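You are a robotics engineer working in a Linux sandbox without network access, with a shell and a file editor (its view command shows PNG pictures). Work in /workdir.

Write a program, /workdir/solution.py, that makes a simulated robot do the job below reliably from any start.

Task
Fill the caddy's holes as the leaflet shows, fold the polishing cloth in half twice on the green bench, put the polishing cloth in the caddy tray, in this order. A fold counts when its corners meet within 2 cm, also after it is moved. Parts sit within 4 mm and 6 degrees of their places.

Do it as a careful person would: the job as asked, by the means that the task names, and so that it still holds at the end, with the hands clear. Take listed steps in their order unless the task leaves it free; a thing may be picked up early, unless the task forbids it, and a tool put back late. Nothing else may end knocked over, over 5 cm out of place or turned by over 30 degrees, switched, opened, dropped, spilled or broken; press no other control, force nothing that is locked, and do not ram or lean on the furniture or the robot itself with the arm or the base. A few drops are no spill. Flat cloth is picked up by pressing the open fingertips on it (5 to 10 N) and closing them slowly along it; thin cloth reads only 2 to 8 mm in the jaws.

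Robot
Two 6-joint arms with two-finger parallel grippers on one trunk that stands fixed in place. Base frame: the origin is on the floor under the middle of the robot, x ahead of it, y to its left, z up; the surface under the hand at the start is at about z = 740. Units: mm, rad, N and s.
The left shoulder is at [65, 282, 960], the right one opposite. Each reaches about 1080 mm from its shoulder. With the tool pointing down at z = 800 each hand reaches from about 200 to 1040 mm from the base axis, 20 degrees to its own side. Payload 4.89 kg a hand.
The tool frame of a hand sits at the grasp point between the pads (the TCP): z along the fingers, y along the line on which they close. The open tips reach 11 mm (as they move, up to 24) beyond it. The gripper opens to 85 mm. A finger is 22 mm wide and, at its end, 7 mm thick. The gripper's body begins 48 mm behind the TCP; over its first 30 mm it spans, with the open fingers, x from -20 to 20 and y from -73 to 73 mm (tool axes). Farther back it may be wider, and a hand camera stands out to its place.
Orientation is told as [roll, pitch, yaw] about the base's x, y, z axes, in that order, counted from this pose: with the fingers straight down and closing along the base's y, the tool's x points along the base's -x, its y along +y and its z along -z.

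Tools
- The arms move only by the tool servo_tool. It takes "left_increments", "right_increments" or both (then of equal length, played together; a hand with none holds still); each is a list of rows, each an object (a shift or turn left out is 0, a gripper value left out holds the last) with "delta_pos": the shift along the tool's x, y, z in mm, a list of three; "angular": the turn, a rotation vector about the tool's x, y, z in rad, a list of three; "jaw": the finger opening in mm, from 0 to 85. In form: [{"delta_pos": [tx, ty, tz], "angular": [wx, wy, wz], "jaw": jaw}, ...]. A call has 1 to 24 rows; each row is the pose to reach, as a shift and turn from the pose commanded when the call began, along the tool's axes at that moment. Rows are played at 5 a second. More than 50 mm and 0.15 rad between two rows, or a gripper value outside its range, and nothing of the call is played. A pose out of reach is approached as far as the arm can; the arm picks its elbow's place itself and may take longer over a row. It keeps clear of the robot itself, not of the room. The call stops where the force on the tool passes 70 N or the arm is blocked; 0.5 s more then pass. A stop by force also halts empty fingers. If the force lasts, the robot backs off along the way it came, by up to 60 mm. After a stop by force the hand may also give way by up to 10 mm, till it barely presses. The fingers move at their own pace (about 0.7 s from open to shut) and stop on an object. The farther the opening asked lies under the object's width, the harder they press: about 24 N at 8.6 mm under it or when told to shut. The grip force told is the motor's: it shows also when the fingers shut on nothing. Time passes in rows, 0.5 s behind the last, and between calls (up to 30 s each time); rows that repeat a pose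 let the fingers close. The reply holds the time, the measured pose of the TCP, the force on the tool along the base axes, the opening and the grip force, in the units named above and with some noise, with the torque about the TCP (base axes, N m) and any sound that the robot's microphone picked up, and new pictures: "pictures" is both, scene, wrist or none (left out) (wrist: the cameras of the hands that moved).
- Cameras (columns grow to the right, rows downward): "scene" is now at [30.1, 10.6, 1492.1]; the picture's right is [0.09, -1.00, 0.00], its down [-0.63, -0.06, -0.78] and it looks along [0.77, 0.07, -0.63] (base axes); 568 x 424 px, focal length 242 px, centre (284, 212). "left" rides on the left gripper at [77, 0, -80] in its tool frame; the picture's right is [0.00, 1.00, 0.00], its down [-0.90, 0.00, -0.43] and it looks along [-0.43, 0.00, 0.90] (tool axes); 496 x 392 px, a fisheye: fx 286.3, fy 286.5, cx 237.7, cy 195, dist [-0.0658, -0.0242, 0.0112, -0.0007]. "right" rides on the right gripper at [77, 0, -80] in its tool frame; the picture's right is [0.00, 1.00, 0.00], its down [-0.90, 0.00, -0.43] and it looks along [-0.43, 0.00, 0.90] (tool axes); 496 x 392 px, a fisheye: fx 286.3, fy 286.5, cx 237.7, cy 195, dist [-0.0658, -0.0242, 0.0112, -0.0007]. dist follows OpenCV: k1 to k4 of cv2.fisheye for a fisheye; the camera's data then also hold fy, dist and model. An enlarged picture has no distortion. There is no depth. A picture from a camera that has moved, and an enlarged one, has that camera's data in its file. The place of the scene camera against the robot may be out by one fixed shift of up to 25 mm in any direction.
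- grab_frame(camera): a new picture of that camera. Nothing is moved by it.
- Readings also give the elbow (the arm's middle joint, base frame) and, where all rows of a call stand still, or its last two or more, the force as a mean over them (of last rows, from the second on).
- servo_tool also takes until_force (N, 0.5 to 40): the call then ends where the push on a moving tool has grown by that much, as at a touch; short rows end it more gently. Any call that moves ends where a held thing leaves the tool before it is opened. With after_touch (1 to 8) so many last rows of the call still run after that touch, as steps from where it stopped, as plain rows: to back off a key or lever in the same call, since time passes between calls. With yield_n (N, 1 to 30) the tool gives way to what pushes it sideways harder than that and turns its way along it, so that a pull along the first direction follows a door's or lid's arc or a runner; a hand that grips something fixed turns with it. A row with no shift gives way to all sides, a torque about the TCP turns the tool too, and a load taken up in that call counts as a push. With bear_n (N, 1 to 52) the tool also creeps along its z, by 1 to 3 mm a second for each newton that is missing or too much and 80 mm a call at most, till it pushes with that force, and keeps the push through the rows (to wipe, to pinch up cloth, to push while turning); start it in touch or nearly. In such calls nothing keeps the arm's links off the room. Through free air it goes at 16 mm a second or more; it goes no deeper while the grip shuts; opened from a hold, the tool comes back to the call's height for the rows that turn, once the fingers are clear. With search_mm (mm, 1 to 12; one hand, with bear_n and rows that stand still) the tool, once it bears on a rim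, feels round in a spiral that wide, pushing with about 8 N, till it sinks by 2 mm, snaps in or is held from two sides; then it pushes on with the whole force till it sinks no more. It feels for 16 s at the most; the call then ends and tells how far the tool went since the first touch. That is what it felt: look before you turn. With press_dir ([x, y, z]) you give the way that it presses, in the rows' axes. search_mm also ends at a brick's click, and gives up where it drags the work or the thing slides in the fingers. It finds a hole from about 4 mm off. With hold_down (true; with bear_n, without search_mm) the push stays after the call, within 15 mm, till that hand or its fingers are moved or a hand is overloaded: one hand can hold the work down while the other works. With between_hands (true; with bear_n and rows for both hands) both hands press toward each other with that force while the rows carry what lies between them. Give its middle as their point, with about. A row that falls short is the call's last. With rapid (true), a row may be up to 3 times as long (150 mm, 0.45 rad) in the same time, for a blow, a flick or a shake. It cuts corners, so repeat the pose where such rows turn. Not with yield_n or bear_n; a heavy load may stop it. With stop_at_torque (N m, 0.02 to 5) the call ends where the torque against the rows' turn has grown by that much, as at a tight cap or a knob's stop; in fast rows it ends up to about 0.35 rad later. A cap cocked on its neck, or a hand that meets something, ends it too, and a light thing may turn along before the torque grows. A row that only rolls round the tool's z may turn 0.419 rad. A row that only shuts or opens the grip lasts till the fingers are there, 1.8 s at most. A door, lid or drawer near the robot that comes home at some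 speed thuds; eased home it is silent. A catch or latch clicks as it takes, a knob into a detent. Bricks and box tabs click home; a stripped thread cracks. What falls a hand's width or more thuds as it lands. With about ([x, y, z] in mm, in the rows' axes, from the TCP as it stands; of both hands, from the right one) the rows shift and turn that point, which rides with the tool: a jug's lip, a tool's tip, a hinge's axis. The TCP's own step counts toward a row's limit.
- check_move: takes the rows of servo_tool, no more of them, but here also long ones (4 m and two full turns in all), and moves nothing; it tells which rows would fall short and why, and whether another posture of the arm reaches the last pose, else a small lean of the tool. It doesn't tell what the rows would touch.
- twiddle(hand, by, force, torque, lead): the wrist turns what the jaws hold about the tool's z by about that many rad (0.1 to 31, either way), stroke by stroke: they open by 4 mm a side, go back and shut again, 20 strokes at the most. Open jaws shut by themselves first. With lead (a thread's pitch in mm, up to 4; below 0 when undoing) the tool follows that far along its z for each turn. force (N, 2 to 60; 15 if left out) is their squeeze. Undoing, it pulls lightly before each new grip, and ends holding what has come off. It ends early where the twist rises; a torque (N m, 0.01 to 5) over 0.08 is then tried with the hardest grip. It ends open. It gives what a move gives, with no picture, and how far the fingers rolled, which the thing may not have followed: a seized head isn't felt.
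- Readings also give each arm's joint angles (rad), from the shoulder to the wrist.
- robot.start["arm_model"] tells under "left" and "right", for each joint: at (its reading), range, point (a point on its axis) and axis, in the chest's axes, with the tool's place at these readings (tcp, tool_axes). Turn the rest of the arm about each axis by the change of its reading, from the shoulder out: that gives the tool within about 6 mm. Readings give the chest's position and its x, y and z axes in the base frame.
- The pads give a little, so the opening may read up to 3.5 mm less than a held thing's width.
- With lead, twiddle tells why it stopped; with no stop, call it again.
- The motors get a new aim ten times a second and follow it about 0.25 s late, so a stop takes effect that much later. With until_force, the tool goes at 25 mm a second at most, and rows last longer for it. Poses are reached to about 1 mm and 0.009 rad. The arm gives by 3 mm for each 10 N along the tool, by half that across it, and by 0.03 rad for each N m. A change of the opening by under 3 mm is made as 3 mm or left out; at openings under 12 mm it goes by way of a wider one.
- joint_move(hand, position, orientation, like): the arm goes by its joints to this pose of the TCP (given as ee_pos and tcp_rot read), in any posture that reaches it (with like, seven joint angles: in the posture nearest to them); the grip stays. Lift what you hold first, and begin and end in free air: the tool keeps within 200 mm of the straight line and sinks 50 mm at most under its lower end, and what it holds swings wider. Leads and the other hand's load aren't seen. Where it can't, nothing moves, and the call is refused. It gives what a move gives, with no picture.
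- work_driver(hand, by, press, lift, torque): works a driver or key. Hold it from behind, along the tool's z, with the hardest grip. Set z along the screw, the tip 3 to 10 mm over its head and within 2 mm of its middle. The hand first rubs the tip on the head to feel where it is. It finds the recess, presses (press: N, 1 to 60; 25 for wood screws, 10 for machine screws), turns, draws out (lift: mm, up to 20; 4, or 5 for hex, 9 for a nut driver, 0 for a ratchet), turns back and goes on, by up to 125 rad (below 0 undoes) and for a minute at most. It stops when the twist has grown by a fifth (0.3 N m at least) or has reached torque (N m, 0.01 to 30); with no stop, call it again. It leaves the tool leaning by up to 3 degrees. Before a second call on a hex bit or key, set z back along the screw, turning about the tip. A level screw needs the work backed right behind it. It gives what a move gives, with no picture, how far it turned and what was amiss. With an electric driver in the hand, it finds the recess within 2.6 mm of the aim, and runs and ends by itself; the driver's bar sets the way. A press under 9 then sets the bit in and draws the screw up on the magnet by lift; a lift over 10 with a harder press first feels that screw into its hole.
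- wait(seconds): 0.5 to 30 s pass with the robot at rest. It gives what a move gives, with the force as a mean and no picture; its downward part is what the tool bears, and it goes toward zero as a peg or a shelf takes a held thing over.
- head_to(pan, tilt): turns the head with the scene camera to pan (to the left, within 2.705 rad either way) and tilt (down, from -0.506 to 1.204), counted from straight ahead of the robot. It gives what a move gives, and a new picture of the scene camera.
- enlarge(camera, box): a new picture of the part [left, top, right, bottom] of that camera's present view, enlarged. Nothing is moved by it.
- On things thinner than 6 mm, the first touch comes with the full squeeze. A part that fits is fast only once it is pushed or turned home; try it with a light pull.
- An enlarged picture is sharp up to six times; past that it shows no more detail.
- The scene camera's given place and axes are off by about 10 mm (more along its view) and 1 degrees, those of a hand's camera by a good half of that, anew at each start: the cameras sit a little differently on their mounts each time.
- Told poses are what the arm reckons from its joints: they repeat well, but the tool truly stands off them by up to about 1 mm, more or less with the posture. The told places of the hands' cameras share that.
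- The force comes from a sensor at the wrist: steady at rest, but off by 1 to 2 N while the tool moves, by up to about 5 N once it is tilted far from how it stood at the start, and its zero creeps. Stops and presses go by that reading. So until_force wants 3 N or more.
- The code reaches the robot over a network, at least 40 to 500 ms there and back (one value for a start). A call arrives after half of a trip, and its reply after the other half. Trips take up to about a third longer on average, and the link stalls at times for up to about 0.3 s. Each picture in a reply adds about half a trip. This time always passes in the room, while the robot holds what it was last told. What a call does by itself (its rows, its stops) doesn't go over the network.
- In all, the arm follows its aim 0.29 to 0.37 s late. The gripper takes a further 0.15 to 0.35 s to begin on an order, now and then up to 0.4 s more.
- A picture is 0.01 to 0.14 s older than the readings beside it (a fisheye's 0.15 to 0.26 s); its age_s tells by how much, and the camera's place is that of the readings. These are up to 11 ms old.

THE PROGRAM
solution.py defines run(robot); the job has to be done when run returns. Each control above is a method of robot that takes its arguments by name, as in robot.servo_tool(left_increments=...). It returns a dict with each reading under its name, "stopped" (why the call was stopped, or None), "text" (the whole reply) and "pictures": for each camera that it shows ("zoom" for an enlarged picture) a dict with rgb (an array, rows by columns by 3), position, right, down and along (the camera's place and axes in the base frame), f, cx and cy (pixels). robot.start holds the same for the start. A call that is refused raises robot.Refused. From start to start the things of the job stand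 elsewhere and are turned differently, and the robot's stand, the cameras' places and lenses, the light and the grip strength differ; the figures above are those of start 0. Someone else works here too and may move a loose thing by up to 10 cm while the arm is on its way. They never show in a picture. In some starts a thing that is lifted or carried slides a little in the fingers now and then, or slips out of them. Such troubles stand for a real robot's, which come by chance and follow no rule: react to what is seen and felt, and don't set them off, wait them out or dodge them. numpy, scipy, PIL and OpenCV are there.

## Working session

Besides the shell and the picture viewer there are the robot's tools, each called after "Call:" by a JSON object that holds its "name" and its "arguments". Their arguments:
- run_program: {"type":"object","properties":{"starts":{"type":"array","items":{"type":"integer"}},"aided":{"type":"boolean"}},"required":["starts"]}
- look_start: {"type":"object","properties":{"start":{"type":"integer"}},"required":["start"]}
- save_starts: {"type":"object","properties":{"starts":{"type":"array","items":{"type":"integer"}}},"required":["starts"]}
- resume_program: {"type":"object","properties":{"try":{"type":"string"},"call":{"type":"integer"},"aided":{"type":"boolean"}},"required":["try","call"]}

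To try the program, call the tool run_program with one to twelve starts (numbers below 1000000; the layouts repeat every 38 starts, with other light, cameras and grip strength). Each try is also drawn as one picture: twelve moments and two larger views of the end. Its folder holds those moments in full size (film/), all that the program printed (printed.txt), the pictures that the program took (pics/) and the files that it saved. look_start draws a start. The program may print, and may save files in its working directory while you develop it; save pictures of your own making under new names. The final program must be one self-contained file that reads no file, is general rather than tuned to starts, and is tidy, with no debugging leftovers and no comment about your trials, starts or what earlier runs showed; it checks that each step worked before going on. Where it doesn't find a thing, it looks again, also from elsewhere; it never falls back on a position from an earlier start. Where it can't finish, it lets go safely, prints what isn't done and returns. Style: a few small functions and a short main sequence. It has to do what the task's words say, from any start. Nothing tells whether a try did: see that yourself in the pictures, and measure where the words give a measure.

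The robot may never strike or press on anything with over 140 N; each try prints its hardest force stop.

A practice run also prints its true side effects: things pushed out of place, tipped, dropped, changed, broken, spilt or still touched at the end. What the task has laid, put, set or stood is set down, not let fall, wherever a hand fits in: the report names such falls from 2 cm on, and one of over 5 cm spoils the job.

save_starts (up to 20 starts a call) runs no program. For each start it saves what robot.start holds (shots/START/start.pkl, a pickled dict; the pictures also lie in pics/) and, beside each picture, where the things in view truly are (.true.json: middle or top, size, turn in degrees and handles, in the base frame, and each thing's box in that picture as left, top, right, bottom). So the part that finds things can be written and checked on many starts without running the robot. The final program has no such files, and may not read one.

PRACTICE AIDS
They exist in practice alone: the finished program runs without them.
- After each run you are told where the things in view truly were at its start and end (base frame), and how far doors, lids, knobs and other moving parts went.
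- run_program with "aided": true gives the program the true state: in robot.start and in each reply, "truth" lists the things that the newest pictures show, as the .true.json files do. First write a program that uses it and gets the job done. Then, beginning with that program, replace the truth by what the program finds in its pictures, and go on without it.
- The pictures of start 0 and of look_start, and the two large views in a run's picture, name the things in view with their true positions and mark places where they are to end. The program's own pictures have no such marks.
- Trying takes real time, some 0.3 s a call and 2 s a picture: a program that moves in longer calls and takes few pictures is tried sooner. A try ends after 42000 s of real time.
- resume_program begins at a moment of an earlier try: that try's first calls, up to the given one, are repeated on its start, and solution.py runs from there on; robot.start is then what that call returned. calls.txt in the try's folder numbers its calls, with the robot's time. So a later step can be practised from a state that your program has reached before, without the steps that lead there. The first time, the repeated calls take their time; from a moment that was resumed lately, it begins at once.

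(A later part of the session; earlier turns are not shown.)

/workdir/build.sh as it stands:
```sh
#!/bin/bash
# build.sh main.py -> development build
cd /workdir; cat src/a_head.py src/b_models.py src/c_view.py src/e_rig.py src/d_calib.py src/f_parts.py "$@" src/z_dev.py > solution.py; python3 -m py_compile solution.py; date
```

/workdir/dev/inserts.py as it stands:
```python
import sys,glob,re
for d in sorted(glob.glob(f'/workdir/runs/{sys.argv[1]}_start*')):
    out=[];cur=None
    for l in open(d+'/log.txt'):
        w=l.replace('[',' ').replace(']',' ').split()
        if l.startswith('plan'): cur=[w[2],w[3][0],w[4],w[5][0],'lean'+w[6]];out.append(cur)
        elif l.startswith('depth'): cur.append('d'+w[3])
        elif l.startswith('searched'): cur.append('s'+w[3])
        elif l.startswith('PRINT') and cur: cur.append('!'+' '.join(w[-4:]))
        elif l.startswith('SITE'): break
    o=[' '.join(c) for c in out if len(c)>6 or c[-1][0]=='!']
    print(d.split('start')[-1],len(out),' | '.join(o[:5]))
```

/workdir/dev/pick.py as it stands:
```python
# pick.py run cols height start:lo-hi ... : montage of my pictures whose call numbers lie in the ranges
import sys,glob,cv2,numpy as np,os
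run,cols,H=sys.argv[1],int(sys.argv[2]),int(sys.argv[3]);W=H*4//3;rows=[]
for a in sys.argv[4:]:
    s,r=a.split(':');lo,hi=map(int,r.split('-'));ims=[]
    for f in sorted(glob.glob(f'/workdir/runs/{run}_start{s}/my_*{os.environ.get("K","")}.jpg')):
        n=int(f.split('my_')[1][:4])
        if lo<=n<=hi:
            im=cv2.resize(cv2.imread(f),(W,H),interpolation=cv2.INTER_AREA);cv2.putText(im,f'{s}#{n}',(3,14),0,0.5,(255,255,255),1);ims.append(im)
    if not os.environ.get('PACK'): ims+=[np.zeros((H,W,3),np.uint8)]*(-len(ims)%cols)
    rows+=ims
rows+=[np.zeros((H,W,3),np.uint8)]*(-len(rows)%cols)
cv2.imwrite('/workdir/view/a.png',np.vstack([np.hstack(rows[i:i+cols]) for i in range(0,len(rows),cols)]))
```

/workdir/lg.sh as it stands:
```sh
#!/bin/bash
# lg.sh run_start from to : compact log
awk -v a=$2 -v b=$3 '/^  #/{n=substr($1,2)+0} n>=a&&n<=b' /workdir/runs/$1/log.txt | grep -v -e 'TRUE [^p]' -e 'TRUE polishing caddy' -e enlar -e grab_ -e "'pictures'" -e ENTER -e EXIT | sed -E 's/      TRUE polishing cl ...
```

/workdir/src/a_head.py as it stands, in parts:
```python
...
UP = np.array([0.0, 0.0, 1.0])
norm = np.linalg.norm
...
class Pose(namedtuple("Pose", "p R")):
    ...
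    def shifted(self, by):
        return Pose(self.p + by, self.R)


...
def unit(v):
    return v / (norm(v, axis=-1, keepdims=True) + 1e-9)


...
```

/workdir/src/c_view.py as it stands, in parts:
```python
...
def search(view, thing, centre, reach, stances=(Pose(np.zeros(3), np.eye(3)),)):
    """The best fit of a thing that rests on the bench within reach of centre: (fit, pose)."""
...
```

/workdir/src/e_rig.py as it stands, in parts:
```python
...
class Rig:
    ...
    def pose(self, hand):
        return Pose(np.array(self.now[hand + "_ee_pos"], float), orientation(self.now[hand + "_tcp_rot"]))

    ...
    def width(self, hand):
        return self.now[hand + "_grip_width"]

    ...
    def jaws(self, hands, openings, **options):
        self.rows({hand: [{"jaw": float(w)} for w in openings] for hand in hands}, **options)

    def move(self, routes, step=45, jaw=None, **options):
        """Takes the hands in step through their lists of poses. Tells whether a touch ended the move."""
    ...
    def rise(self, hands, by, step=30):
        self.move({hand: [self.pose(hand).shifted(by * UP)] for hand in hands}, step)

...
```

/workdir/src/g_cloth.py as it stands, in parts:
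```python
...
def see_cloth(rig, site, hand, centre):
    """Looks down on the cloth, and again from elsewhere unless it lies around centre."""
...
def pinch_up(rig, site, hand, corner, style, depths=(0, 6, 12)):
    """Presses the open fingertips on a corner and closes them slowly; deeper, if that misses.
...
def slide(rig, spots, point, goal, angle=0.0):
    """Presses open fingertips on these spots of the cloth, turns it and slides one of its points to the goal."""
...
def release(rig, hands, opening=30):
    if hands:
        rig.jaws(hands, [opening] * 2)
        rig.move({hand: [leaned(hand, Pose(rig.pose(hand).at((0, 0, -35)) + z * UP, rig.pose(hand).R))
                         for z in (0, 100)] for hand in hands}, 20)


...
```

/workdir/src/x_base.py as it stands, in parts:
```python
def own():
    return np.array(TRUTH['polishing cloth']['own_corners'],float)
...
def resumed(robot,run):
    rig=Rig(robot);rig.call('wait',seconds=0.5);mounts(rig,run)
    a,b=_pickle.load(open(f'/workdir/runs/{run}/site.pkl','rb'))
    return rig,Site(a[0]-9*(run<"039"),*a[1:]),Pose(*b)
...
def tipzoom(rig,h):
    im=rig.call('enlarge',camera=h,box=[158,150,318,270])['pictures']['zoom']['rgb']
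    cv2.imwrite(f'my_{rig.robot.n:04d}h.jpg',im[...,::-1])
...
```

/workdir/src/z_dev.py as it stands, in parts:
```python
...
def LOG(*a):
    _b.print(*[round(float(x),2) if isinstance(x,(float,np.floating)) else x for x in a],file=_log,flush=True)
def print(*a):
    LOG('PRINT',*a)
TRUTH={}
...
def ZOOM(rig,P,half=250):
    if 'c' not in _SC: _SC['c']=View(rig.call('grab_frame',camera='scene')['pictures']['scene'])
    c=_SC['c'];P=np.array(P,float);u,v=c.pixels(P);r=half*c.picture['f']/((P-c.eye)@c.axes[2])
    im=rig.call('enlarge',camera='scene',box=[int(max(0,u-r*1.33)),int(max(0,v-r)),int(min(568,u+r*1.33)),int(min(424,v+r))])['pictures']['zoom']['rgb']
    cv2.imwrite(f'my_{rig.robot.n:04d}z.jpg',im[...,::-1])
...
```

Call:
{"name": "run_program", "arguments": {"starts": [32,33,34,35,36,37,10,12,25,31], "aided": true}}

```text
start 32: the program ran to its end; ended at 1201 s after 495 calls; force stops 0; side effects: none; picture: runs/063_start32/film.png
truly, at the start (base frame, mm): polishing caddy middle [764.0, -376.0, 754.0], turned 92.0 degrees; shellac bottle middle [788.0, -126.0, 798.0], turned 42.0 degrees; oil dropper middle [899.0, 169.0, 791.0], turned 74.0 degrees; beeswax jar middle [874.0, -70.0, 767.0], turned 85.0 degrees; cork block middle [834.0, 13.0, 762.0], turned -71.0 degrees; polishing cloth middle [617.0, 187.0, 758.0], its own corners [[579.0, 275.0, 741.0], [668.0, 205.0, 741.0], [605.0, 74.0, 741.0], [589.0, 105.0, 767.0]], 20% lying open; green bench top [878.0, -20.0, 740.0], turned -90.0 degrees; caddy tray top [803.0, -375.0, 746.0], turned 92.0 degrees
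truly, at the end (base frame, mm): polishing caddy middle [764.0, -376.0, 754.0], turned 93.0 degrees; shellac bottle middle [659.0, -460.0, 804.0], turned 15.0 degrees; oil dropper middle [656.0, -413.0, 797.0], turned -28.0 degrees; beeswax jar middle [654.0, -357.0, 773.0], turned 27.0 degrees; cork block middle [651.0, -299.0, 768.0], turned -88.0 degrees; polishing cloth middle [619.0, 77.0, 737.0], its own corners [[525.0, 212.0, 678.0], [527.0, -70.0, 703.0], [738.0, -58.0, 761.0], [688.0, 192.0, 747.0]], 72% lying open; green bench top [878.0, -20.0, 740.0], turned -90.0 degrees; caddy tray top [803.0, -374.0, 746.0], turned 93.0 degrees
real 2521

start 33: the program ran to its end; ended at 1464 s after 593 calls; force stops 0; side effects: none; picture: runs/063_start33/film.png
truly, at the start (base frame, mm): polishing caddy middle [817.0, -279.0, 754.0], turned 28.0 degrees; shellac bottle middle [936.0, -46.0, 798.0], turned -141.0 degrees; oil dropper middle [935.0, 207.0, 791.0], turned -112.0 degrees; beeswax jar middle [915.0, 118.0, 767.0], turned -149.0 degrees; cork block middle [940.0, 326.0, 762.0], turned 138.0 degrees; polishing cloth middle [721.0, 162.0, 757.0], its own corners [[699.0, 260.0, 741.0], [760.0, 208.0, 743.0], [677.0, 58.0, 742.0], [699.0, 76.0, 777.0]], 22% lying open; green bench top [928.0, -20.0, 740.0], turned -90.0 degrees; caddy tray top [835.0, -314.0, 746.0], turned 28.0 degrees
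truly, at the end (base frame, mm): polishing caddy middle [812.0, -280.0, 754.0], turned 27.0 degrees; shellac bottle middle [693.0, -219.0, 804.0], turned -144.0 degrees; oil dropper middle [735.0, -197.0, 797.0], turned -118.0 degrees; beeswax jar middle [785.0, -171.0, 773.0], turned -152.0 degrees; cork block middle [838.0, -145.0, 768.0], turned -153.0 degrees; polishing cloth middle [788.0, 96.0, 743.0], its own corners [[640.0, 8.0, 741.0], [906.0, -2.0, 752.0], [895.0, 226.0, 767.0], [654.0, 236.0, 745.0]], 78% lying open; green bench top [928.0, -20.0, 740.0], turned -90.0 degrees; caddy tray top [830.0, -315.0, 746.0], turned 27.0 degrees
real 3215

start 34: the program ran to its end; ended at 914 s after 352 calls; force stops 0; side effects: none; picture: runs/063_start34/film.png
truly, at the start (base frame, mm): polishing caddy middle [756.0, -383.0, 754.0], turned -75.0 degrees; shellac bottle middle [856.0, -24.0, 798.0], turned 74.0 degrees; oil dropper middle [788.0, -186.0, 791.0], turned -3.0 degrees; beeswax jar middle [755.0, 206.0, 767.0], turned -29.0 degrees; cork block middle [873.0, 199.0, 762.0], turned -67.0 degrees; polishing cloth middle [615.0, 179.0, 758.0], its own corners [[570.0, 279.0, 741.0], [660.0, 210.0, 741.0], [565.0, 71.0, 741.0], [636.0, 96.0, 756.0]], 19% lying open; caddy tray top [719.0, -393.0, 746.0], turned -75.0 degrees
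truly, at the end (base frame, mm): polishing caddy middle [756.0, -383.0, 754.0], turned -75.0 degrees; shellac bottle middle [842.0, -278.0, 804.0], turned 59.0 degrees; oil dropper middle [853.0, -324.0, 797.0], turned -72.0 degrees; beeswax jar middle [866.0, -378.0, 773.0], turned -104.0 degrees; cork block middle [883.0, -436.0, 768.0], turned 104.0 degrees; polishing cloth middle [609.0, 92.0, 733.0], its own corners [[523.0, -65.0, 683.0], [536.0, 211.0, 672.0], [690.0, 243.0, 747.0], [700.0, -32.0, 742.0]], 70% lying open; green bench top [878.0, -20.0, 740.0], turned -90.0 degrees; caddy tray top [719.0, -393.0, 746.0], turned -75.0 degrees
real 1798

start 35: the program ran to its end; ended at 1066 s after 415 calls; force stops 0; side effects: none; picture: runs/063_start35/film.png
truly, at the start (base frame, mm): polishing caddy middle [714.0, -274.0, 754.0], turned -90.0 degrees; shellac bottle middle [1014.0, 313.0, 798.0], turned -136.0 degrees; oil dropper middle [743.0, -114.0, 791.0], turned 38.0 degrees; beeswax jar middle [775.0, -6.0, 767.0], turned -35.0 degrees; cork block middle [883.0, 165.0, 762.0], turned -84.0 degrees; polishing cloth middle [650.0, 171.0, 756.0], its own corners [[631.0, 268.0, 741.0], [683.0, 161.0, 741.0], [570.0, 97.0, 741.0], [632.0, 93.0, 764.0]], 21% lying open; green bench top [878.0, -20.0, 740.0], turned -90.0 degrees; caddy tray top [675.0, -274.0, 746.0], turned -90.0 degrees
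truly, at the end (base frame, mm): polishing caddy middle [714.0, -274.0, 754.0], turned -90.0 degrees; shellac bottle middle [823.0, -196.0, 804.0], turned 178.0 degrees; oil dropper middle [822.0, -243.0, 797.0], turned 98.0 degrees; beeswax jar middle [821.0, -299.0, 773.0], turned -95.0 degrees; cork block middle [821.0, -359.0, 768.0], turned 90.0 degrees; polishing cloth middle [599.0, 95.0, 732.0], its own corners [[679.0, -41.0, 754.0], [532.0, -12.0, 651.0], [512.0, 259.0, 701.0], [764.0, 180.0, 747.0]], 64% lying open; green bench top [878.0, -20.0, 740.0], turned -90.0 degrees; caddy tray top [675.0, -274.0, 746.0], turned -90.0 degrees
real 2342

start 36: the program ran to its end; ended at 1271 s after 499 calls; force stops 0; side effects: none; picture: runs/063_start36/film.png
truly, at the start (base frame, mm): polishing caddy middle [792.0, -283.0, 754.0], turned 89.0 degrees; shellac bottle middle [619.0, -59.0, 798.0], turned 22.0 degrees; oil dropper middle [754.0, 95.0, 791.0], turned -36.0 degrees; beeswax jar middle [803.0, 374.0, 767.0], turned 31.0 degrees; cork block middle [889.0, -45.0, 762.0], turned 134.0 degrees; polishing cloth middle [623.0, 217.0, 753.0], its own corners [[575.0, 307.0, 741.0], [663.0, 256.0, 741.0], [623.0, 99.0, 741.0], [652.0, 129.0, 771.0]], 23% lying open; green bench top [878.0, -20.0, 740.0], turned -90.0 degrees; caddy tray top [831.0, -283.0, 746.0], turned 89.0 degrees
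truly, at the end (base frame, mm): polishing caddy middle [792.0, -283.0, 754.0], turned 89.0 degrees; shellac bottle middle [683.0, -362.0, 804.0], turned 7.0 degrees; oil dropper middle [683.0, -311.0, 797.0], turned -140.0 degrees; beeswax jar middle [683.0, -257.0, 773.0], turned -15.0 degrees; cork block middle [684.0, -199.0, 768.0], turned 90.0 degrees; polishing cloth middle [833.0, -273.0, 750.0], its own corners [[910.0, -217.0, 747.0], [876.0, -211.0, 760.0], [907.0, -203.0, 751.0], [896.0, -216.0, 751.0]], 27% lying open; green bench top [878.0, -20.0, 740.0], turned -90.0 degrees; caddy tray top [831.0, -283.0, 746.0], turned 89.0 degrees
real 2839

start 37: the program ran to its end; ended at 785 s after 306 calls; force stops 0; side effects: none; picture: runs/063_start37/film.png
truly, at the start (base frame, mm): polishing caddy middle [791.0, -441.0, 754.0], turned -113.0 degrees; shellac bottle middle [852.0, 239.0, 798.0], turned 102.0 degrees; oil dropper middle [920.0, 4.0, 791.0], turned 101.0 degrees; beeswax jar middle [805.0, -102.0, 767.0], turned 175.0 degrees; cork block middle [945.0, 320.0, 762.0], turned 158.0 degrees; polishing cloth middle [685.0, 182.0, 758.0], its own corners [[629.0, 266.0, 741.0], [714.0, 220.0, 742.0], [655.0, 75.0, 741.0], [737.0, 101.0, 757.0]], 19% lying open; green bench top [878.0, -70.0, 740.0], turned -90.0 degrees; caddy tray top [755.0, -426.0, 746.0], turned -113.0 degrees
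truly, at the end (base frame, mm): polishing caddy middle [791.0, -441.0, 754.0], turned -113.0 degrees; shellac bottle middle [922.0, -409.0, 804.0], turned 50.0 degrees; oil dropper middle [902.0, -455.0, 797.0], turned 150.0 degrees; beeswax jar middle [880.0, -505.0, 773.0], turned -178.0 degrees; cork block middle [858.0, -560.0, 768.0], turned -113.0 degrees; polishing cloth middle [611.0, 77.0, 733.0], its own corners [[528.0, 215.0, 667.0], [736.0, 225.0, 756.0], [751.0, -59.0, 753.0], [520.0, -75.0, 689.0]], 77% lying open; green bench top [878.0, -70.0, 740.0], turned -90.0 degrees; caddy tray top [755.0, -426.0, 746.0], turned -113.0 degrees
real 1337

start 10: the program ran to its end; ended at 829 s after 337 calls; force stops 0; side effects: none; picture: runs/063_start10/film.png
truly, at the start (base frame, mm): polishing caddy middle [743.0, -98.0, 754.0], turned 136.0 degrees; shellac bottle middle [869.0, 162.0, 798.0], turned -70.0 degrees; oil dropper middle [849.0, 419.0, 791.0], turned 77.0 degrees; beeswax jar middle [802.0, 243.0, 767.0], turned -69.0 degrees; cork block middle [954.0, 270.0, 762.0], turned -70.0 degrees; polishing cloth middle [639.0, 262.0, 756.0], its own corners [[622.0, 374.0, 741.0], [683.0, 271.0, 741.0], [604.0, 145.0, 741.0], [646.0, 177.0, 767.0]], 22% lying open; green bench top [878.0, 30.0, 740.0], turned -90.0 degrees; caddy tray top [770.0, -70.0, 746.0], turned 136.0 degrees
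truly, at the end (base frame, mm): polishing caddy middle [743.0, -98.0, 754.0], turned 136.0 degrees; shellac bottle middle [724.0, -232.0, 804.0], turned -98.0 degrees; oil dropper middle [690.0, -198.0, 797.0], turned 34.0 degrees; beeswax jar middle [650.0, -160.0, 773.0], turned -98.0 degrees; cork block middle [607.0, -119.0, 768.0], turned -45.0 degrees; polishing cloth middle [683.0, 415.0, 744.0], its own corners [[649.0, 498.0, 741.0], [655.0, 495.0, 742.0], [643.0, 501.0, 741.0], [653.0, 508.0, 746.0]], 27% lying open; green bench top [878.0, 30.0, 740.0], turned -90.0 degrees; caddy tray top [770.0, -70.0, 746.0], turned 136.0 degrees
real 1738

start 12: the program ran to its end; ended at 820 s after 303 calls; force stops 0; side effects: none; picture: runs/063_start12/film.png
truly, at the start (base frame, mm): polishing caddy middle [785.0, -68.0, 754.0], turned 95.0 degrees; shellac bottle middle [989.0, 117.0, 798.0], turned 68.0 degrees; oil dropper middle [878.0, 110.0, 791.0], turned 128.0 degrees; beeswax jar middle [865.0, 245.0, 767.0], turned 105.0 degrees; cork block middle [863.0, 433.0, 762.0], turned 144.0 degrees; polishing cloth middle [726.0, 307.0, 762.0], its own corners [[700.0, 401.0, 741.0], [776.0, 313.0, 741.0], [674.0, 205.0, 741.0], [718.0, 225.0, 774.0]], 19% lying open; green bench top [928.0, 80.0, 740.0], turned -90.0 degrees; caddy tray top [824.0, -65.0, 746.0], turned 95.0 degrees
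truly, at the end (base frame, mm): polishing caddy middle [785.0, -68.0, 754.0], turned 95.0 degrees; shellac bottle middle [685.0, -157.0, 804.0], turned 42.0 degrees; oil dropper middle [680.0, -108.0, 797.0], turned 73.0 degrees; beeswax jar middle [675.0, -52.0, 773.0], turned 65.0 degrees; cork block middle [671.0, 5.0, 768.0], turned 94.0 degrees; polishing cloth middle [696.0, 274.0, 740.0], its own corners [[556.0, 132.0, 727.0], [827.0, 138.0, 761.0], [837.0, 414.0, 765.0], [553.0, 416.0, 735.0]], 94% lying open; green bench top [928.0, 80.0, 740.0], turned -90.0 degrees; caddy tray top [824.0, -65.0, 746.0], turned 95.0 degrees
real 1788

start 25: the program ran to its end; ended at 1015 s after 399 calls; force stops 0; side effects: none; picture: runs/063_start25/film.png
truly, at the start (base frame, mm): polishing caddy middle [846.0, -262.0, 754.0], turned 3.0 degrees; shellac bottle middle [834.0, 170.0, 798.0], turned 147.0 degrees; oil dropper middle [942.0, 80.0, 791.0], turned -180.0 degrees; beeswax jar middle [841.0, 250.0, 767.0], turned -89.0 degrees; cork block middle [913.0, 230.0, 762.0], turned -160.0 degrees; polishing cloth middle [674.0, 175.0, 756.0], its own corners [[641.0, 272.0, 741.0], [719.0, 194.0, 741.0], [641.0, 63.0, 741.0], [658.0, 84.0, 770.0]], 20% lying open; green bench top [928.0, -70.0, 740.0], turned -90.0 degrees; caddy tray top [849.0, -301.0, 746.0], turned 3.0 degrees
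truly, at the end (base frame, mm): polishing caddy middle [847.0, -262.0, 754.0], turned 3.0 degrees; shellac bottle middle [762.0, -158.0, 804.0], turned 150.0 degrees; oil dropper middle [810.0, -156.0, 797.0], turned 156.0 degrees; beeswax jar middle [866.0, -152.0, 773.0], turned -100.0 degrees; cork block middle [925.0, -150.0, 768.0], turned -177.0 degrees; polishing cloth middle [656.0, 149.0, 734.0], its own corners [[704.0, 299.0, 748.0], [586.0, 281.0, 672.0], [570.0, -12.0, 697.0], [752.0, 14.0, 741.0]], 66% lying open; green bench top [928.0, -70.0, 740.0], turned -90.0 degrees; caddy tray top [849.0, -301.0, 746.0], turned 3.0 degrees
real 1775

start 31: the program ran to its end; ended at 769 s after 307 calls; force stops 0; side effects: none; picture: runs/063_start31/film.png
truly, at the start (base frame, mm): polishing caddy middle [864.0, -282.0, 754.0], turned -170.0 degrees; shellac bottle middle [765.0, 25.0, 798.0], turned -101.0 degrees; oil dropper middle [922.0, 148.0, 791.0], turned 137.0 degrees; beeswax jar middle [856.0, 296.0, 767.0], turned 123.0 degrees; cork block middle [960.0, -31.0, 762.0], turned 13.0 degrees; polishing cloth middle [731.0, 244.0, 757.0], its own corners [[710.0, 345.0, 741.0], [780.0, 268.0, 742.0], [702.0, 135.0, 741.0], [694.0, 159.0, 766.0]], 21% lying open; green bench top [978.0, -20.0, 740.0], turned -90.0 degrees; caddy tray top [857.0, -243.0, 746.0], turned -170.0 degrees
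truly, at the end (base frame, mm): polishing caddy middle [863.0, -282.0, 754.0], turned -170.0 degrees; shellac bottle middle [961.0, -375.0, 804.0], turned -137.0 degrees; oil dropper middle [912.0, -383.0, 797.0], turned 102.0 degrees; beeswax jar middle [858.0, -393.0, 773.0], turned 73.0 degrees; cork block middle [801.0, -403.0, 768.0], turned 11.0 degrees; polishing cloth middle [714.0, 47.0, 743.0], its own corners [[626.0, -95.0, 714.0], [619.0, 192.0, 701.0], [864.0, 115.0, 741.0], [858.0, 6.0, 741.0]], 62% lying open; green bench top [978.0, -20.0, 740.0], turned -90.0 degrees; caddy tray top [856.0, -243.0, 746.0], turned -170.0 degrees
real 1649
```

```bash
cd /workdir; python3 dev/story.py 063; python3 dev/inserts.py 063
```

```text
10: 
   SITE#86(528,136) s.2 l2w29 l2 one s.27 one s.34 r0 s.41 r1w37 r1 sp254 s.77 L3 R0 s.94 n(294,19,25) F1#157 c c c c [#191 the fingers have missed the cloth] 
   SITE#196(528,136) s.74 l0 one s.34 r? s.69 L1 R2 s.82 n(291,0,36) L0 R3 s.85 n(293,20,2) F1#266 c c n(284,5,9) n(286,6,8) fold1<8 9> s.5 ob(.5,1.03,.96) slide<9 11> c s.49 ob(.51,1.03,.95) R? (reach#333) [#333 stopped in row 4 (right hand): the arm was blocked; the commanded pose] [#335 Not done: the cloth does not lie folded in the tray]
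12: 
   SITE#86(579,103) s.18 l2w32 l2 one s.38 r0w2 s.34 one s.31 one s.43 r0w2 s.45 l1 sp255 s.89 n(279,0,76) L2 R3w3 s.87 n(292,4,28) F1#174 c c c c [#208 the fingers have missed the cloth] 
   SITE#213(579,103) s.64 l2 one s.45 r0w6 s.42 l3 sp253 s.6 l2w31 l2 s.31 r1 s.88 n(294,13,17) F1#284 c [#300 a corner of the cloth is not where it should be] [#302 Not done: the cloth does not lie folded in the tray]
25: [#100 the hand met something on its way down to the beeswax jar] 
   SITE#176(578,-27) s.19 l0w32 l0 one s.37 r? s.36 l1 sp254 s.67 L0w3 R3w5 s.64 l1 one s.47 r3 s.38 r2 s.82 n(293,25,3) F1#282 c c c c [#315 the fingers have missed the cloth] 
   SITE#320(578,-27) s.73 l1 one s.46 r3 s.39 l0 sp254 s.81 n(296,12,7) F1#363 c c c c [#396 the fingers have missed the cloth] [#398 Not done: the cloth does not lie folded in the tray]
31: 
   SITE#118(627,-65) s.2 l0 one s.42 r? s.41 r1x r1 sp254 s.58 l?x l? sp254 s.6 r0 s.4 l1w3 s.71 L2 R3 s.94 n(293,1,22) F1#237 c c c c c [#279 the fingers have missed the cloth] 
   SITE#284(626,-65) s.76 l3x l3x l?x [#304 the fingers have missed the cloth] [#306 Not done: the cloth does not lie folded in the tray]
32: 
   SITE#104(527,-90) s.18 l0 one s.38 r? s.47 r1x r1 sp254 s.51 l2 sp254 s.77 L3 R0 s.84 n(295,11,35) L2 R1w3 s.82 n(290,11,3) F1#209 c c c c c [#251 the fingers have missed the cloth] 
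   SITE#256(529,-90) s.61 l? one s.52 r?x r?w4 s.47 r1 sp253 s.58 l0 s.81 n(245,84,11) L3 R2 s.78 L0 R1 s.93 n(282,71,12) L3w2 R2w3 s.85 n(285,0,32) L0 R1 s.85 n(285,51,4) L3w5 R2w3 s.86 n(292,0,31) L0w2 R1 s.86 n(285,51,8) L3w6 R2 s.86 n(287,0,30) F1#459 c c c c [#492 the fingers have missed the cloth] [#494 Not done: the cloth does not lie folded in the tray]
33: [#55 the beeswax jar is not in the jaws] 
   SITE#116(577,-46) s.21 l0 one s.51 r? s.46 r1 sp254 s.61 l2x l2 sp253 s.82 n(269,30,26) L3 R0w11 s.87 n(276,8,0) L2 R1x R1 s.71 L3 R0 s.78 L2 R1 s.75 L3 R0w4 s.75 L2 R1 s.75 L3 R0 s.79 L2 R1 [#345 the cloth does not come to lie flat] 
   SITE#350(577,-45) s.76 L3 R0 s.87 n(263,0,1) L2 R1 s.78 L3 R0 s.87 n(262,0,2) L2 R1 s.77 L3 R0 s.79 L2 R1 s.86 n(258,22,7) L3 R0 s.79 L2 R1 s.77 L3 R0 s.78 L2 R1 s.78 L3 R0 s.78 L2 R1 [#590 the cloth does not come to lie flat] [#592 Not done: the cloth does not lie folded in the tray]
34: [#85 the cork block is not where it was] 
   SITE#113(527,-90) s.18 l2 one s.4 r0 s.43 r3 s.92 n(292,7,3) F1#156 c c c c c [#198 the fingers have missed the cloth] 
   SITE#203(529,-90) s.76 l2 one s.55 r0w30 r0 s.36 r3x r1 sp255 s.45 l2 sp254 s.51 r0 s.37 l1 sp254 s.77 L2w3 R3w4 s.87 n(282,28,0) F1#316 c c c c [#349 the fingers have missed the cloth] [#351 Not done: the cloth does not lie folded in the tray]
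35: [#84 the cork block is not where it was] 
   SITE#126(526,-63) s.2 l2 one s.47 r0 s.43 r3 s.89 n(291,2,36) L1 R0 s.88 n(292,0,4) F1#189 c c n(285,8,0) n(286,7,0) fold1<12 17> s.5 ob(.51,1.03,.96) slide<14 23> c c s.49 ob(.51,1.03,.93) R? (reach#264) fold2<68> s.28 ob(.54,.64,.82) [#270 the cloth does not lie neatly folded] 
   SITE#275(526,-63) s.28 l? one s.22 s.22 r? sp208 s.28 l? sp254 s.35 s.35 r3 sp255 s.44 r0w36 r0 sp254 s.27 l3 sp254 s.83 n(287,28,7) F1#370 c c c c c [#412 the fingers have missed the cloth] [#414 Not done: the cloth does not lie folded in the tray]
36: [#77 stopped in row 5 (left hand): the held thing left the tool; the comman] [#91 the cork block is not in the jaws] 
   SITE#118(527,-90) s.22 l0w26 l0 one s.31 r2w32 r2 s.37 l1x l1 s.89 n(290,45,28) L0 R3 s.87 n(288,12,0) F1#189 c c n(284,9,3) n(285,3,4) fold1<7 18> s.5 ob(.51,1.03,.95) slide<8 20> c s.48 ob(.51,1.02,.92) R?x R?w6 fold2<32> s.27 ob(.54,.56,.88) [#269 the cloth does not lie neatly folded] 
   SITE#274(527,-90) s.27 l? one s.25 s.25 r? sp216 s.28 s.28 l0w11 sp255 s.36 s.36 r2w36 r2 sp255 s.42 r2 sp254 s.46 l3 sp255 s.64 l0 s.34 r1 s.81 n(292,16,0) F1#398 c c n(288,0,8) n(288,0,4) fold1<24 20> s.51 ob(.51,1.03,.97) slide<24 31> c s.49 ob(.51,1.03,.95) R?w6 fold2<34> s.26 ob(.5,.56,.94) slide<39> c TRAY3.6,135,0,0.55,2 stow<37> s.27 STOWED#498:91. ob(.52,.57,.92)
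37: 
   SITE#117(528,-90) s.18 l0w33 l0 one s.37 r3 sp255 s.81 n(287,35,17) L1 R2 s.86 n(290,32,1) L0 R3 s.88 n(294,19,9) F1#189 c c c c [#222 the fingers have missed the cloth] 
   SITE#227(531,-90) s.66 l0 one s.43 r2 s.35 l1 sp254 s.81 n(292,12,16) F1#270 c c c c [#303 the fingers have missed the cloth] [#305 Not done: the cloth does not lie folded in the tray]
10 4 
12 4 
25 9 dropper T 0.04 r lean0.0 d16.6 s16.6 d16.5 s16.4 d16.6 s16.6 | jar F 0.03 l lean0.0 !to the beeswax jar | jar T 4.1 r lean0.0 d26.4 s7.6
31 6 block T 12.01 r lean5.0 d21.8 s-0.1
32 5 jar T 4.51 r lean0.0 d8.6 s-0.2 | block T 12.23 l lean2.5 d22.3 s0.1
33 6 jar T 8.75 l lean2.5 !not in the jaws | jar T 8.76 l lean2.5 d20.2 s-0.4
34 6 block T 8.86 r lean0.0 !not where it was | block T 8.9 r lean0.0 d3.8 s3.7
35 7 block F 0.31 l lean0.0 !not where it was
36 6 dropper T 3.25 r lean0.0 d6.8 s6.8 | block T 14.32 l lean5.0 !now the measured one | block T 11.6 l lean2.5 !not in the jaws
37 6 block T 12.92 r lean0.0 d21.9 s-0.3
```

```bash
cd /workdir && cat > dev/over.py <<'EOF'
# per clamp: true corner before the slide (+shift), after it, and as seen
import sys,glob,re,ast,numpy as np
for run in sys.argv[1:]:
 for f in sorted(glob.glob(f'/workdir/runs/{run}_start*/log.txt')):
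    out=[];k=9
    for l in open(f):
        if 'TRUE polishing cloth' in l: C=np.array(ast.literal_eval(l[l.index('[['):l.index(']]')+2]))+.5
        if l.startswith('ENTER') and l.split()[1] in('first_fold','second_fold','stow'): ph=l.split()[1][:2]
        if l.startswith('ENTER clamp'): k=0;out.append(ph+l.split()[2][0].upper())
        if l.startswith('CLOSE') and (m:=re.search(r'\((-?\d+),(-?\d+)\) d(\d+)',l)): P=np.array([int(m[1]),int(m[2])]);d=m[3]
        if l.startswith('FRONT') and k<2:
            k+=1;fr=float(l.split()[1]);c=C[np.linalg.norm(C[:,:2]-P,axis=1).argmin()]
            out[-1]+=f' true({fr-c[0]:.0f},{c[2]-741:.0f}) seen{fr-P[0]:.0f},dy{P[1]-c[1]:.0f}'
    print(f[18:-8],' | '.join(out))
EOF
python3 dev/over.py 063; ./lg.sh 063_start34 155 170;  PACK=1 K='[szc]' python3 dev/pick.py 063 6 200 34:155-185 25:281-300 33:205-270 
```

```text
start10 fiL true(6,-18) seen7,dy0 true(2,-30) seen10,dy-0 | fiL true(20,-4) seen19,dy-2 | fiR true(22,-8) seen18,dy-2 | seL true(20,4) seen19,dy-0
start12 fiL true(12,-16) seen9,dy-2 true(4,-28) seen10,dy-2 | fiL true(24,-0) seen22,dy-2 | fiR
start25 fiL true(16,-16) seen13,dy-0 true(10,-28) seen9,dy-0 | fiL true(4,-24) seen11,dy-2 true(6,-34) seen15,dy-2
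start31 fiL true(22,-12) seen22,dy-0 | fiR true(10,-20) seen11,dy2 true(6,-30) seen10,dy0
start32 fiL true(16,-18) seen19,dy0 | fiR true(14,-18) seen11,dy2 true(8,-30) seen8,dy2 | fiL true(20,-10) seen14,dy0 true(12,-28) seen10,dy-0
start33 
start34 fiL true(20,-14) seen20,dy-2 | fiR true(16,-20) seen15,dy2 true(12,-28) seen8,dy4 | fiL true(18,-16) seen13,dy4 true(8,-28) seen13,dy2
start35 fiL true(22,-8) seen20,dy-2 | fiR true(18,-16) seen18,dy2 | seL true(12,-12) seen15,dy2 true(26,4) seen24,dy-4 | fiL true(14,-16) seen20,dy-2 | fiR true(12,-28) seen3,dy-2 true(8,-46) seen10,dy-2
start36 fiL true(14,-14) seen18,dy-2 | fiR true(18,-12) seen16,dy2 | seL true(16,-8) seen17,dy-0 | fiL true(18,-12) seen20,dy-2 | fiR true(16,16) seen17,dy8 | seL true(20,14) seen17,dy2 | stR true(30,2) seen28,dy-2
start37 fiL true(16,-18) seen15,dy2 true(4,-28) seen3,dy0 | fiL true(16,-14) seen11,dy-2 true(12,-28) seen9,dy-2
  #155 L2 [852 190 773] a-90 w29 
   T 591,-101,741 | 588,194,741 | 866,193,758 | 858,-67,762
  #156 L8 [851 190 908] a-90 w29 
   T 591,-101,741 | 588,194,741 | 872,193,754 | 858,-67,762
NEAT 292 6.87 2.99
  #157 L15 [646 137 784] a0 w60 R15 [643 -38 784] a0 w60 
  #158 L9 [646 136 759] a0 F[-0.3 -0.1 2.7] w60 R9 [645 -39 759] a0 F[0.5 0.3 1.8] w60 {'until_force': 4}
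  #159 L8 [646 136 759] a0 F[-0.4 -0.1 3.7] w60 R8 [645 -38 759] a0 F[-0.4 -0.1 4.7] w60 {'bear_n': 5}
  #160 L14 [561 168 759] a0 F[1.4 -0.4 5.7] w60 R14 [559 -7.3 760] a0 F[1.5 -0.4 5.4] w60 {'bear_n': 5}
   T 510,-69,728 | 508,226,727 | 794,228,741 | 776,-49,763
  #161 L3 [561 169 838] a0 w60 R3 [558 -6.5 838] a0 w60 
   T 511,-68,723 | 508,226,726 | 794,228,741 | 775,-49,763
  #162 L16 [537 196 849] a-45 w60 R16 [536 -520 1120] a0 w60 
CLOSE [505.  228] (509,224) d0 off[  2. 285.]
FRONT 529 527
  #164 L13 [520 261 836] [ 51   0 -90] w60 
  #165 L4 [519 260 752] [ 52   0 -90] w60 
  #166 L2 [528 261 753] [ 52   0 -90] w60 
  #167 L7 [528 206 753] [ 52   0 -90] w60 
   T 511,-68,723 | 508,206,733 | 793,228,741 | 775,-49,763
  #168 L3 [513 206 757] [ 52   0 -90] w13 
   T 512,-68,722 | 511,205,752 | 788,233,741 | 776,-48,763
  #169 L1 [508 205 759] [ 52   0 -90] w1.7 
   T 512,-69,721 | 508,204,759 | 783,237,741 | 775,-45,763
  #170 L2 [508 205 759] [ 52   0 -90] w1.7 
```

View /workdir/view/a.png

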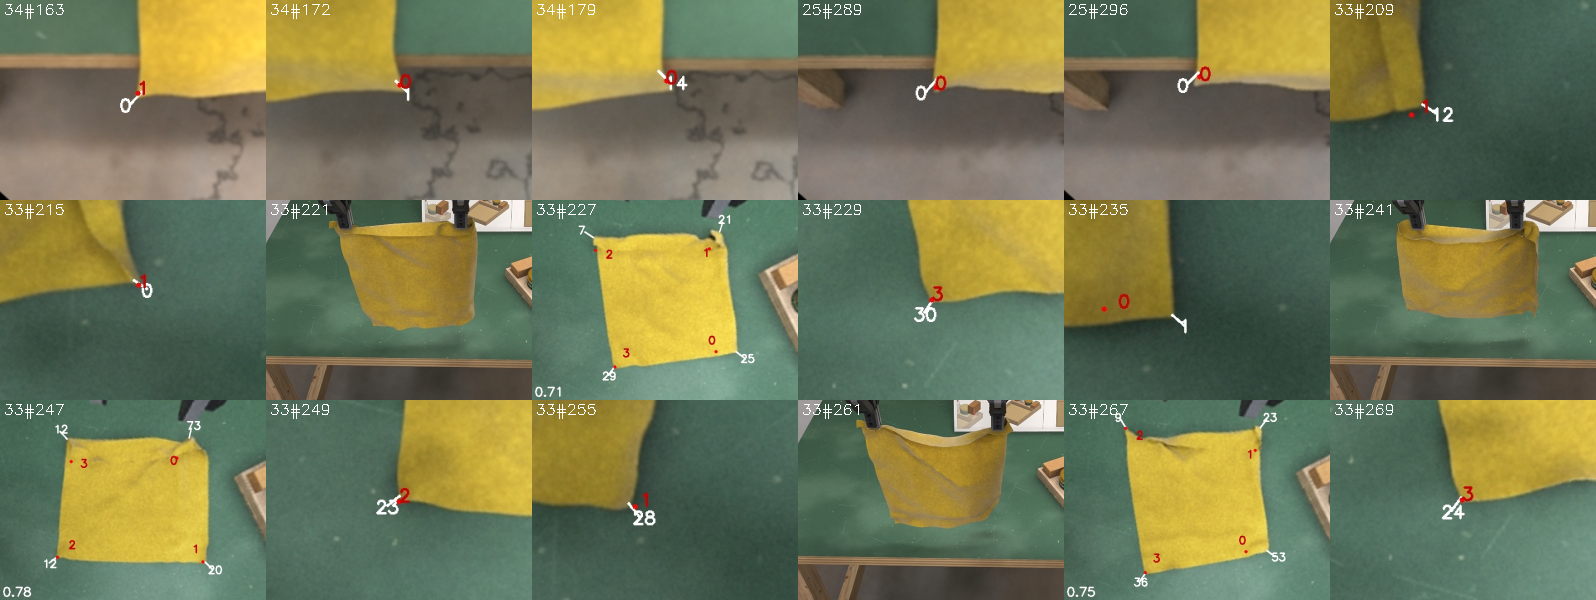

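```bash
cd /workdir && cat > /tmp/v.py <<'EOF'
import cv2,numpy as np
fs=['061_start30/my_0220z','061_start29/my_0234z','061_start22/my_0279z','061_start5/my_0252z']
rows=[]
for f in fs:
    im=cv2.imread(f'/workdir/runs/{f}.jpg');print(im.shape)
    im=cv2.resize(im,(568,426))[40:400,:400]
    g=np.log(im[...,2].astype(np.float32)+10);d=cv2.GaussianBlur(g,None,0.8)-cv2.GaussianBlur(g,None,3)
    rows.append(np.vstack([im,cv2.cvtColor(np.clip(128+d*1500,0,255).astype(np.uint8),cv2.COLOR_GRAY2BGR)]))
cv2.imwrite('/workdir/view/a.png',np.hstack(rows))
EOF
python3 /tmp/v.py
```

```text
(424, 568, 3)
(424, 568, 3)
(424, 568, 3)
(424, 568, 3)
```

View /workdir/view/a.png

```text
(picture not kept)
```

```bash
cd /workdir && ./lg.sh 063_start10 330 335 | cut -c1-150; grep "#264 " runs/063_start35/log.txt | cut -c1-400; ./lg.sh 063_start35 257 268 | grep -v -e SHEET -e OBL; ./lg.sh 063_start36 256 267 | grep -v -e SHEET -e OBL; ls runs/063_start10/film | tail -3; PACK=1 K='[sz]' python3 dev/pick.py 063 6 200 35:245-271 36:236-270 36:445-475; python3 - <<'EOF'
import cv2,glob,numpy as np
a=cv2.imread('/workdir/view/a.png');b=cv2.imread('/workdir/runs/063_start10/film.png');print(b.shape)
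b=b[-b.shape[0]*2//5:];b=cv2.resize(b,(a.shape[1],b.shape[0]*a.shape[1]//b.shape[1]))
cv2.imwrite('/workdir/view/a.png',np.vstack([a,b]))
EOF
```

```text
  #330 L18 [649 486 769] [-52   0  28] w2.6 R18 [726 404 781] [-51  12 144] w1.9 
   T 653,493,741 | 659,489,742 | 654,486,767 | 653,485,768
   T 654,493,741 | 659,489,742 | 654,486,767 | 653,485,768
  #332 R2 [725 405 781] [-51  12 144] w19 
   T 653,493,741 | 658,489,743 | 652,488,767 | 652,487,768
  #333 R21 [732 408 793] [-65  13 140] w56  right hand out of reach,approached as far as the arm can: row 4 (row 4: joint 3 at its end (1 is at the sh
   T 652,493,741 | 658,489,743 | 652,487,768 | 651,487,768
PRINT Trying again: stopped in row 4 (right hand): the arm was blocked; the commanded pose is now the measured one
  #334 L2 [647 487 770] [-52   0  28] w30 R2 [732 408 793] [-65  13 140] w30  the right forearm leant on something,up to 21 N hardest press of base,tr
   T 651,495,740 | 657,491,741 | 646,495,759 | 653,499,760
  #335 L8 [634 512 890] [-52   1  29] w30 R8 [710 386 906] [-65  13 140] w30  the right forearm leant on something,up to 17 N hardest press of base,tr
   T 649,498,741 | 655,495,742 | 643,501,741 | 653,508,746
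PRINT Not done: the cloth does not lie folded in the tray
  #264 servo t=676.4/1237 L2 [655.4 269.1 783.7] [-55  -2  24] F[2.8 -2.1 -3.0] w15.2 g0  left hand out of reach, approached as far as the arm can: row 1 (row 1: the arm can't take that pose from this posture; short by 0.0 mm and 0.07 rad)
  #257 R2 [597 -11 768] a146 w1.6 
   T 514,23,753 | 654,276,745 | 646,273,755 | 497,40,767
  #258 L24 [591 176 866] [ -8 -29 -24] w2.0 R24 [679 113 875] a147 w1.6 
   T 613,164,870 | 665,284,744 | 657,283,755 | 592,177,880
  #259 L18 [647 272 770] [-52   0  24] w2.0 R18 [736 204 780] [ -3   1 148] w2.0 
   T 672,272,766 | 665,284,743 | 658,282,755 | 649,282,777
   T 672,272,766 | 665,284,743 | 658,282,756 | 649,282,777
  #261 R2 [735 205 778] [ -3   1 148] w19 
   T 672,274,765 | 665,284,741 | 658,283,755 | 648,283,776
  #262 R13 [751 242 872] [-15   5 147] w55 
   T 671,280,780 | 657,283,744 | 651,279,755 | 653,279,781
  #264 L2 [655 269 783] [-55  -2  24] w15  left hand out of reach,approached as far as the arm can: row 1 (row 1: the arm can't take that pose from this posture; short by
   T 717,287,749 | 656,281,744 | 651,276,756 | 716,291,741
  #265 L8 [633 299 890] [-55  -2  24] w15 
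  #267 L21 [720 218 1199] a0 w85 R21 [718 -219 1200] a0 w85 
  #256 R2 [603 -27 768] a152 w2.7 
   T 643,243,741 | 646,236,743 | 511,12,758 | 514,-5,755
  #257 L24 [589 141 876] [ -9 -30 -22] w2.1 R24 [674 90 865] a148 w2.7 
   T 648,247,741 | 651,240,743 | 580,143,863 | 596,137,870
  #258 L18 [641 247 772] [-53   0  26] w2.3 R18 [723 176 778] a145 w2.7 
   T 646,245,741 | 649,238,742 | 631,234,768 | 649,243,768
  #260 R2 [721 179 779] a145 w19 
   T 645,245,741 | 647,237,742 | 629,236,767 | 647,245,766
  #261 R13 [746 211 880] [ -9   3 145] w56 
   T 645,245,741 | 647,237,742 | 629,236,767 | 647,245,766
   T 645,245,741 | 648,237,742 | 629,237,767 | 647,245,766
  #263 L2 [639 249 771] [-52   0  26] w15 
   T 645,245,741 | 648,238,742 | 631,238,774 | 646,249,765
  #264 L8 [627 274 892] [-52   0  26] w15 
   T 645,245,741 | 648,238,742 | 621,251,752 | 642,253,747
  #266 L20 [720 219 1199] a0 w85 R20 [719 -219 1201] a0 w85 
09_512s.png
10_711s.png
11_829s.png
(1000, 1280, 3)
```

View /workdir/view/a.png

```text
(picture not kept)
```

```bash
cd /workdir && cat > src/x2.py <<'EOF'
RUN='050_start0'
def run(robot):
    rig,site,caddy=resumed(robot,RUN)
    C=own();mid=np.array(TRUTH['polishing cloth']['centre'],float)
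    slide(rig,{'left':mid},mid,mid+(70,-40,0))
    for k,(style,d) in enumerate([(hem_pinch,-14),(tip_pinch,4),(hem_pinch,0)]*4):
        sheet=see_cloth(rig,site,'right',TRUTH['polishing cloth']['centre']) if k%3==0 or k==1 else sheet
        c=min(sheet.corners,key=lambda c:c.p[1])
        try: pinch_up(rig,site,'right',c,style,(d,))
        except Trouble as t: LOG('RES',style.__name__,d,t);release(rig,['right']);continue
        here=rig.pose('right');w=rig.width('right');a=unit(np.array([.5,.87,0]))
        rig.move({'right':[here.shifted(50*a+70*UP)]},20)
        tipzoom(rig,'right')
        rig.move({'right':[here.shifted(5*UP-12*a)]},20)
        rig.jaws(['right'],[30,30,30]);rig.rise(['right'],70)
        LOG('RES',style.__name__,d,w,TRUTH['polishing cloth']['top_z'])
        if TRUTH['polishing cloth']['top_z']>790: tipzoom(rig,'right');ZOOM(rig,rig.pose('right').p,60);rig.rise(['right'],50);rig.jaws(['right'],[85]*3)
EOF
./build.sh src/g_cloth.py src/x_base.py src/x2.py
```

```text
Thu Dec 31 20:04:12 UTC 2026
```

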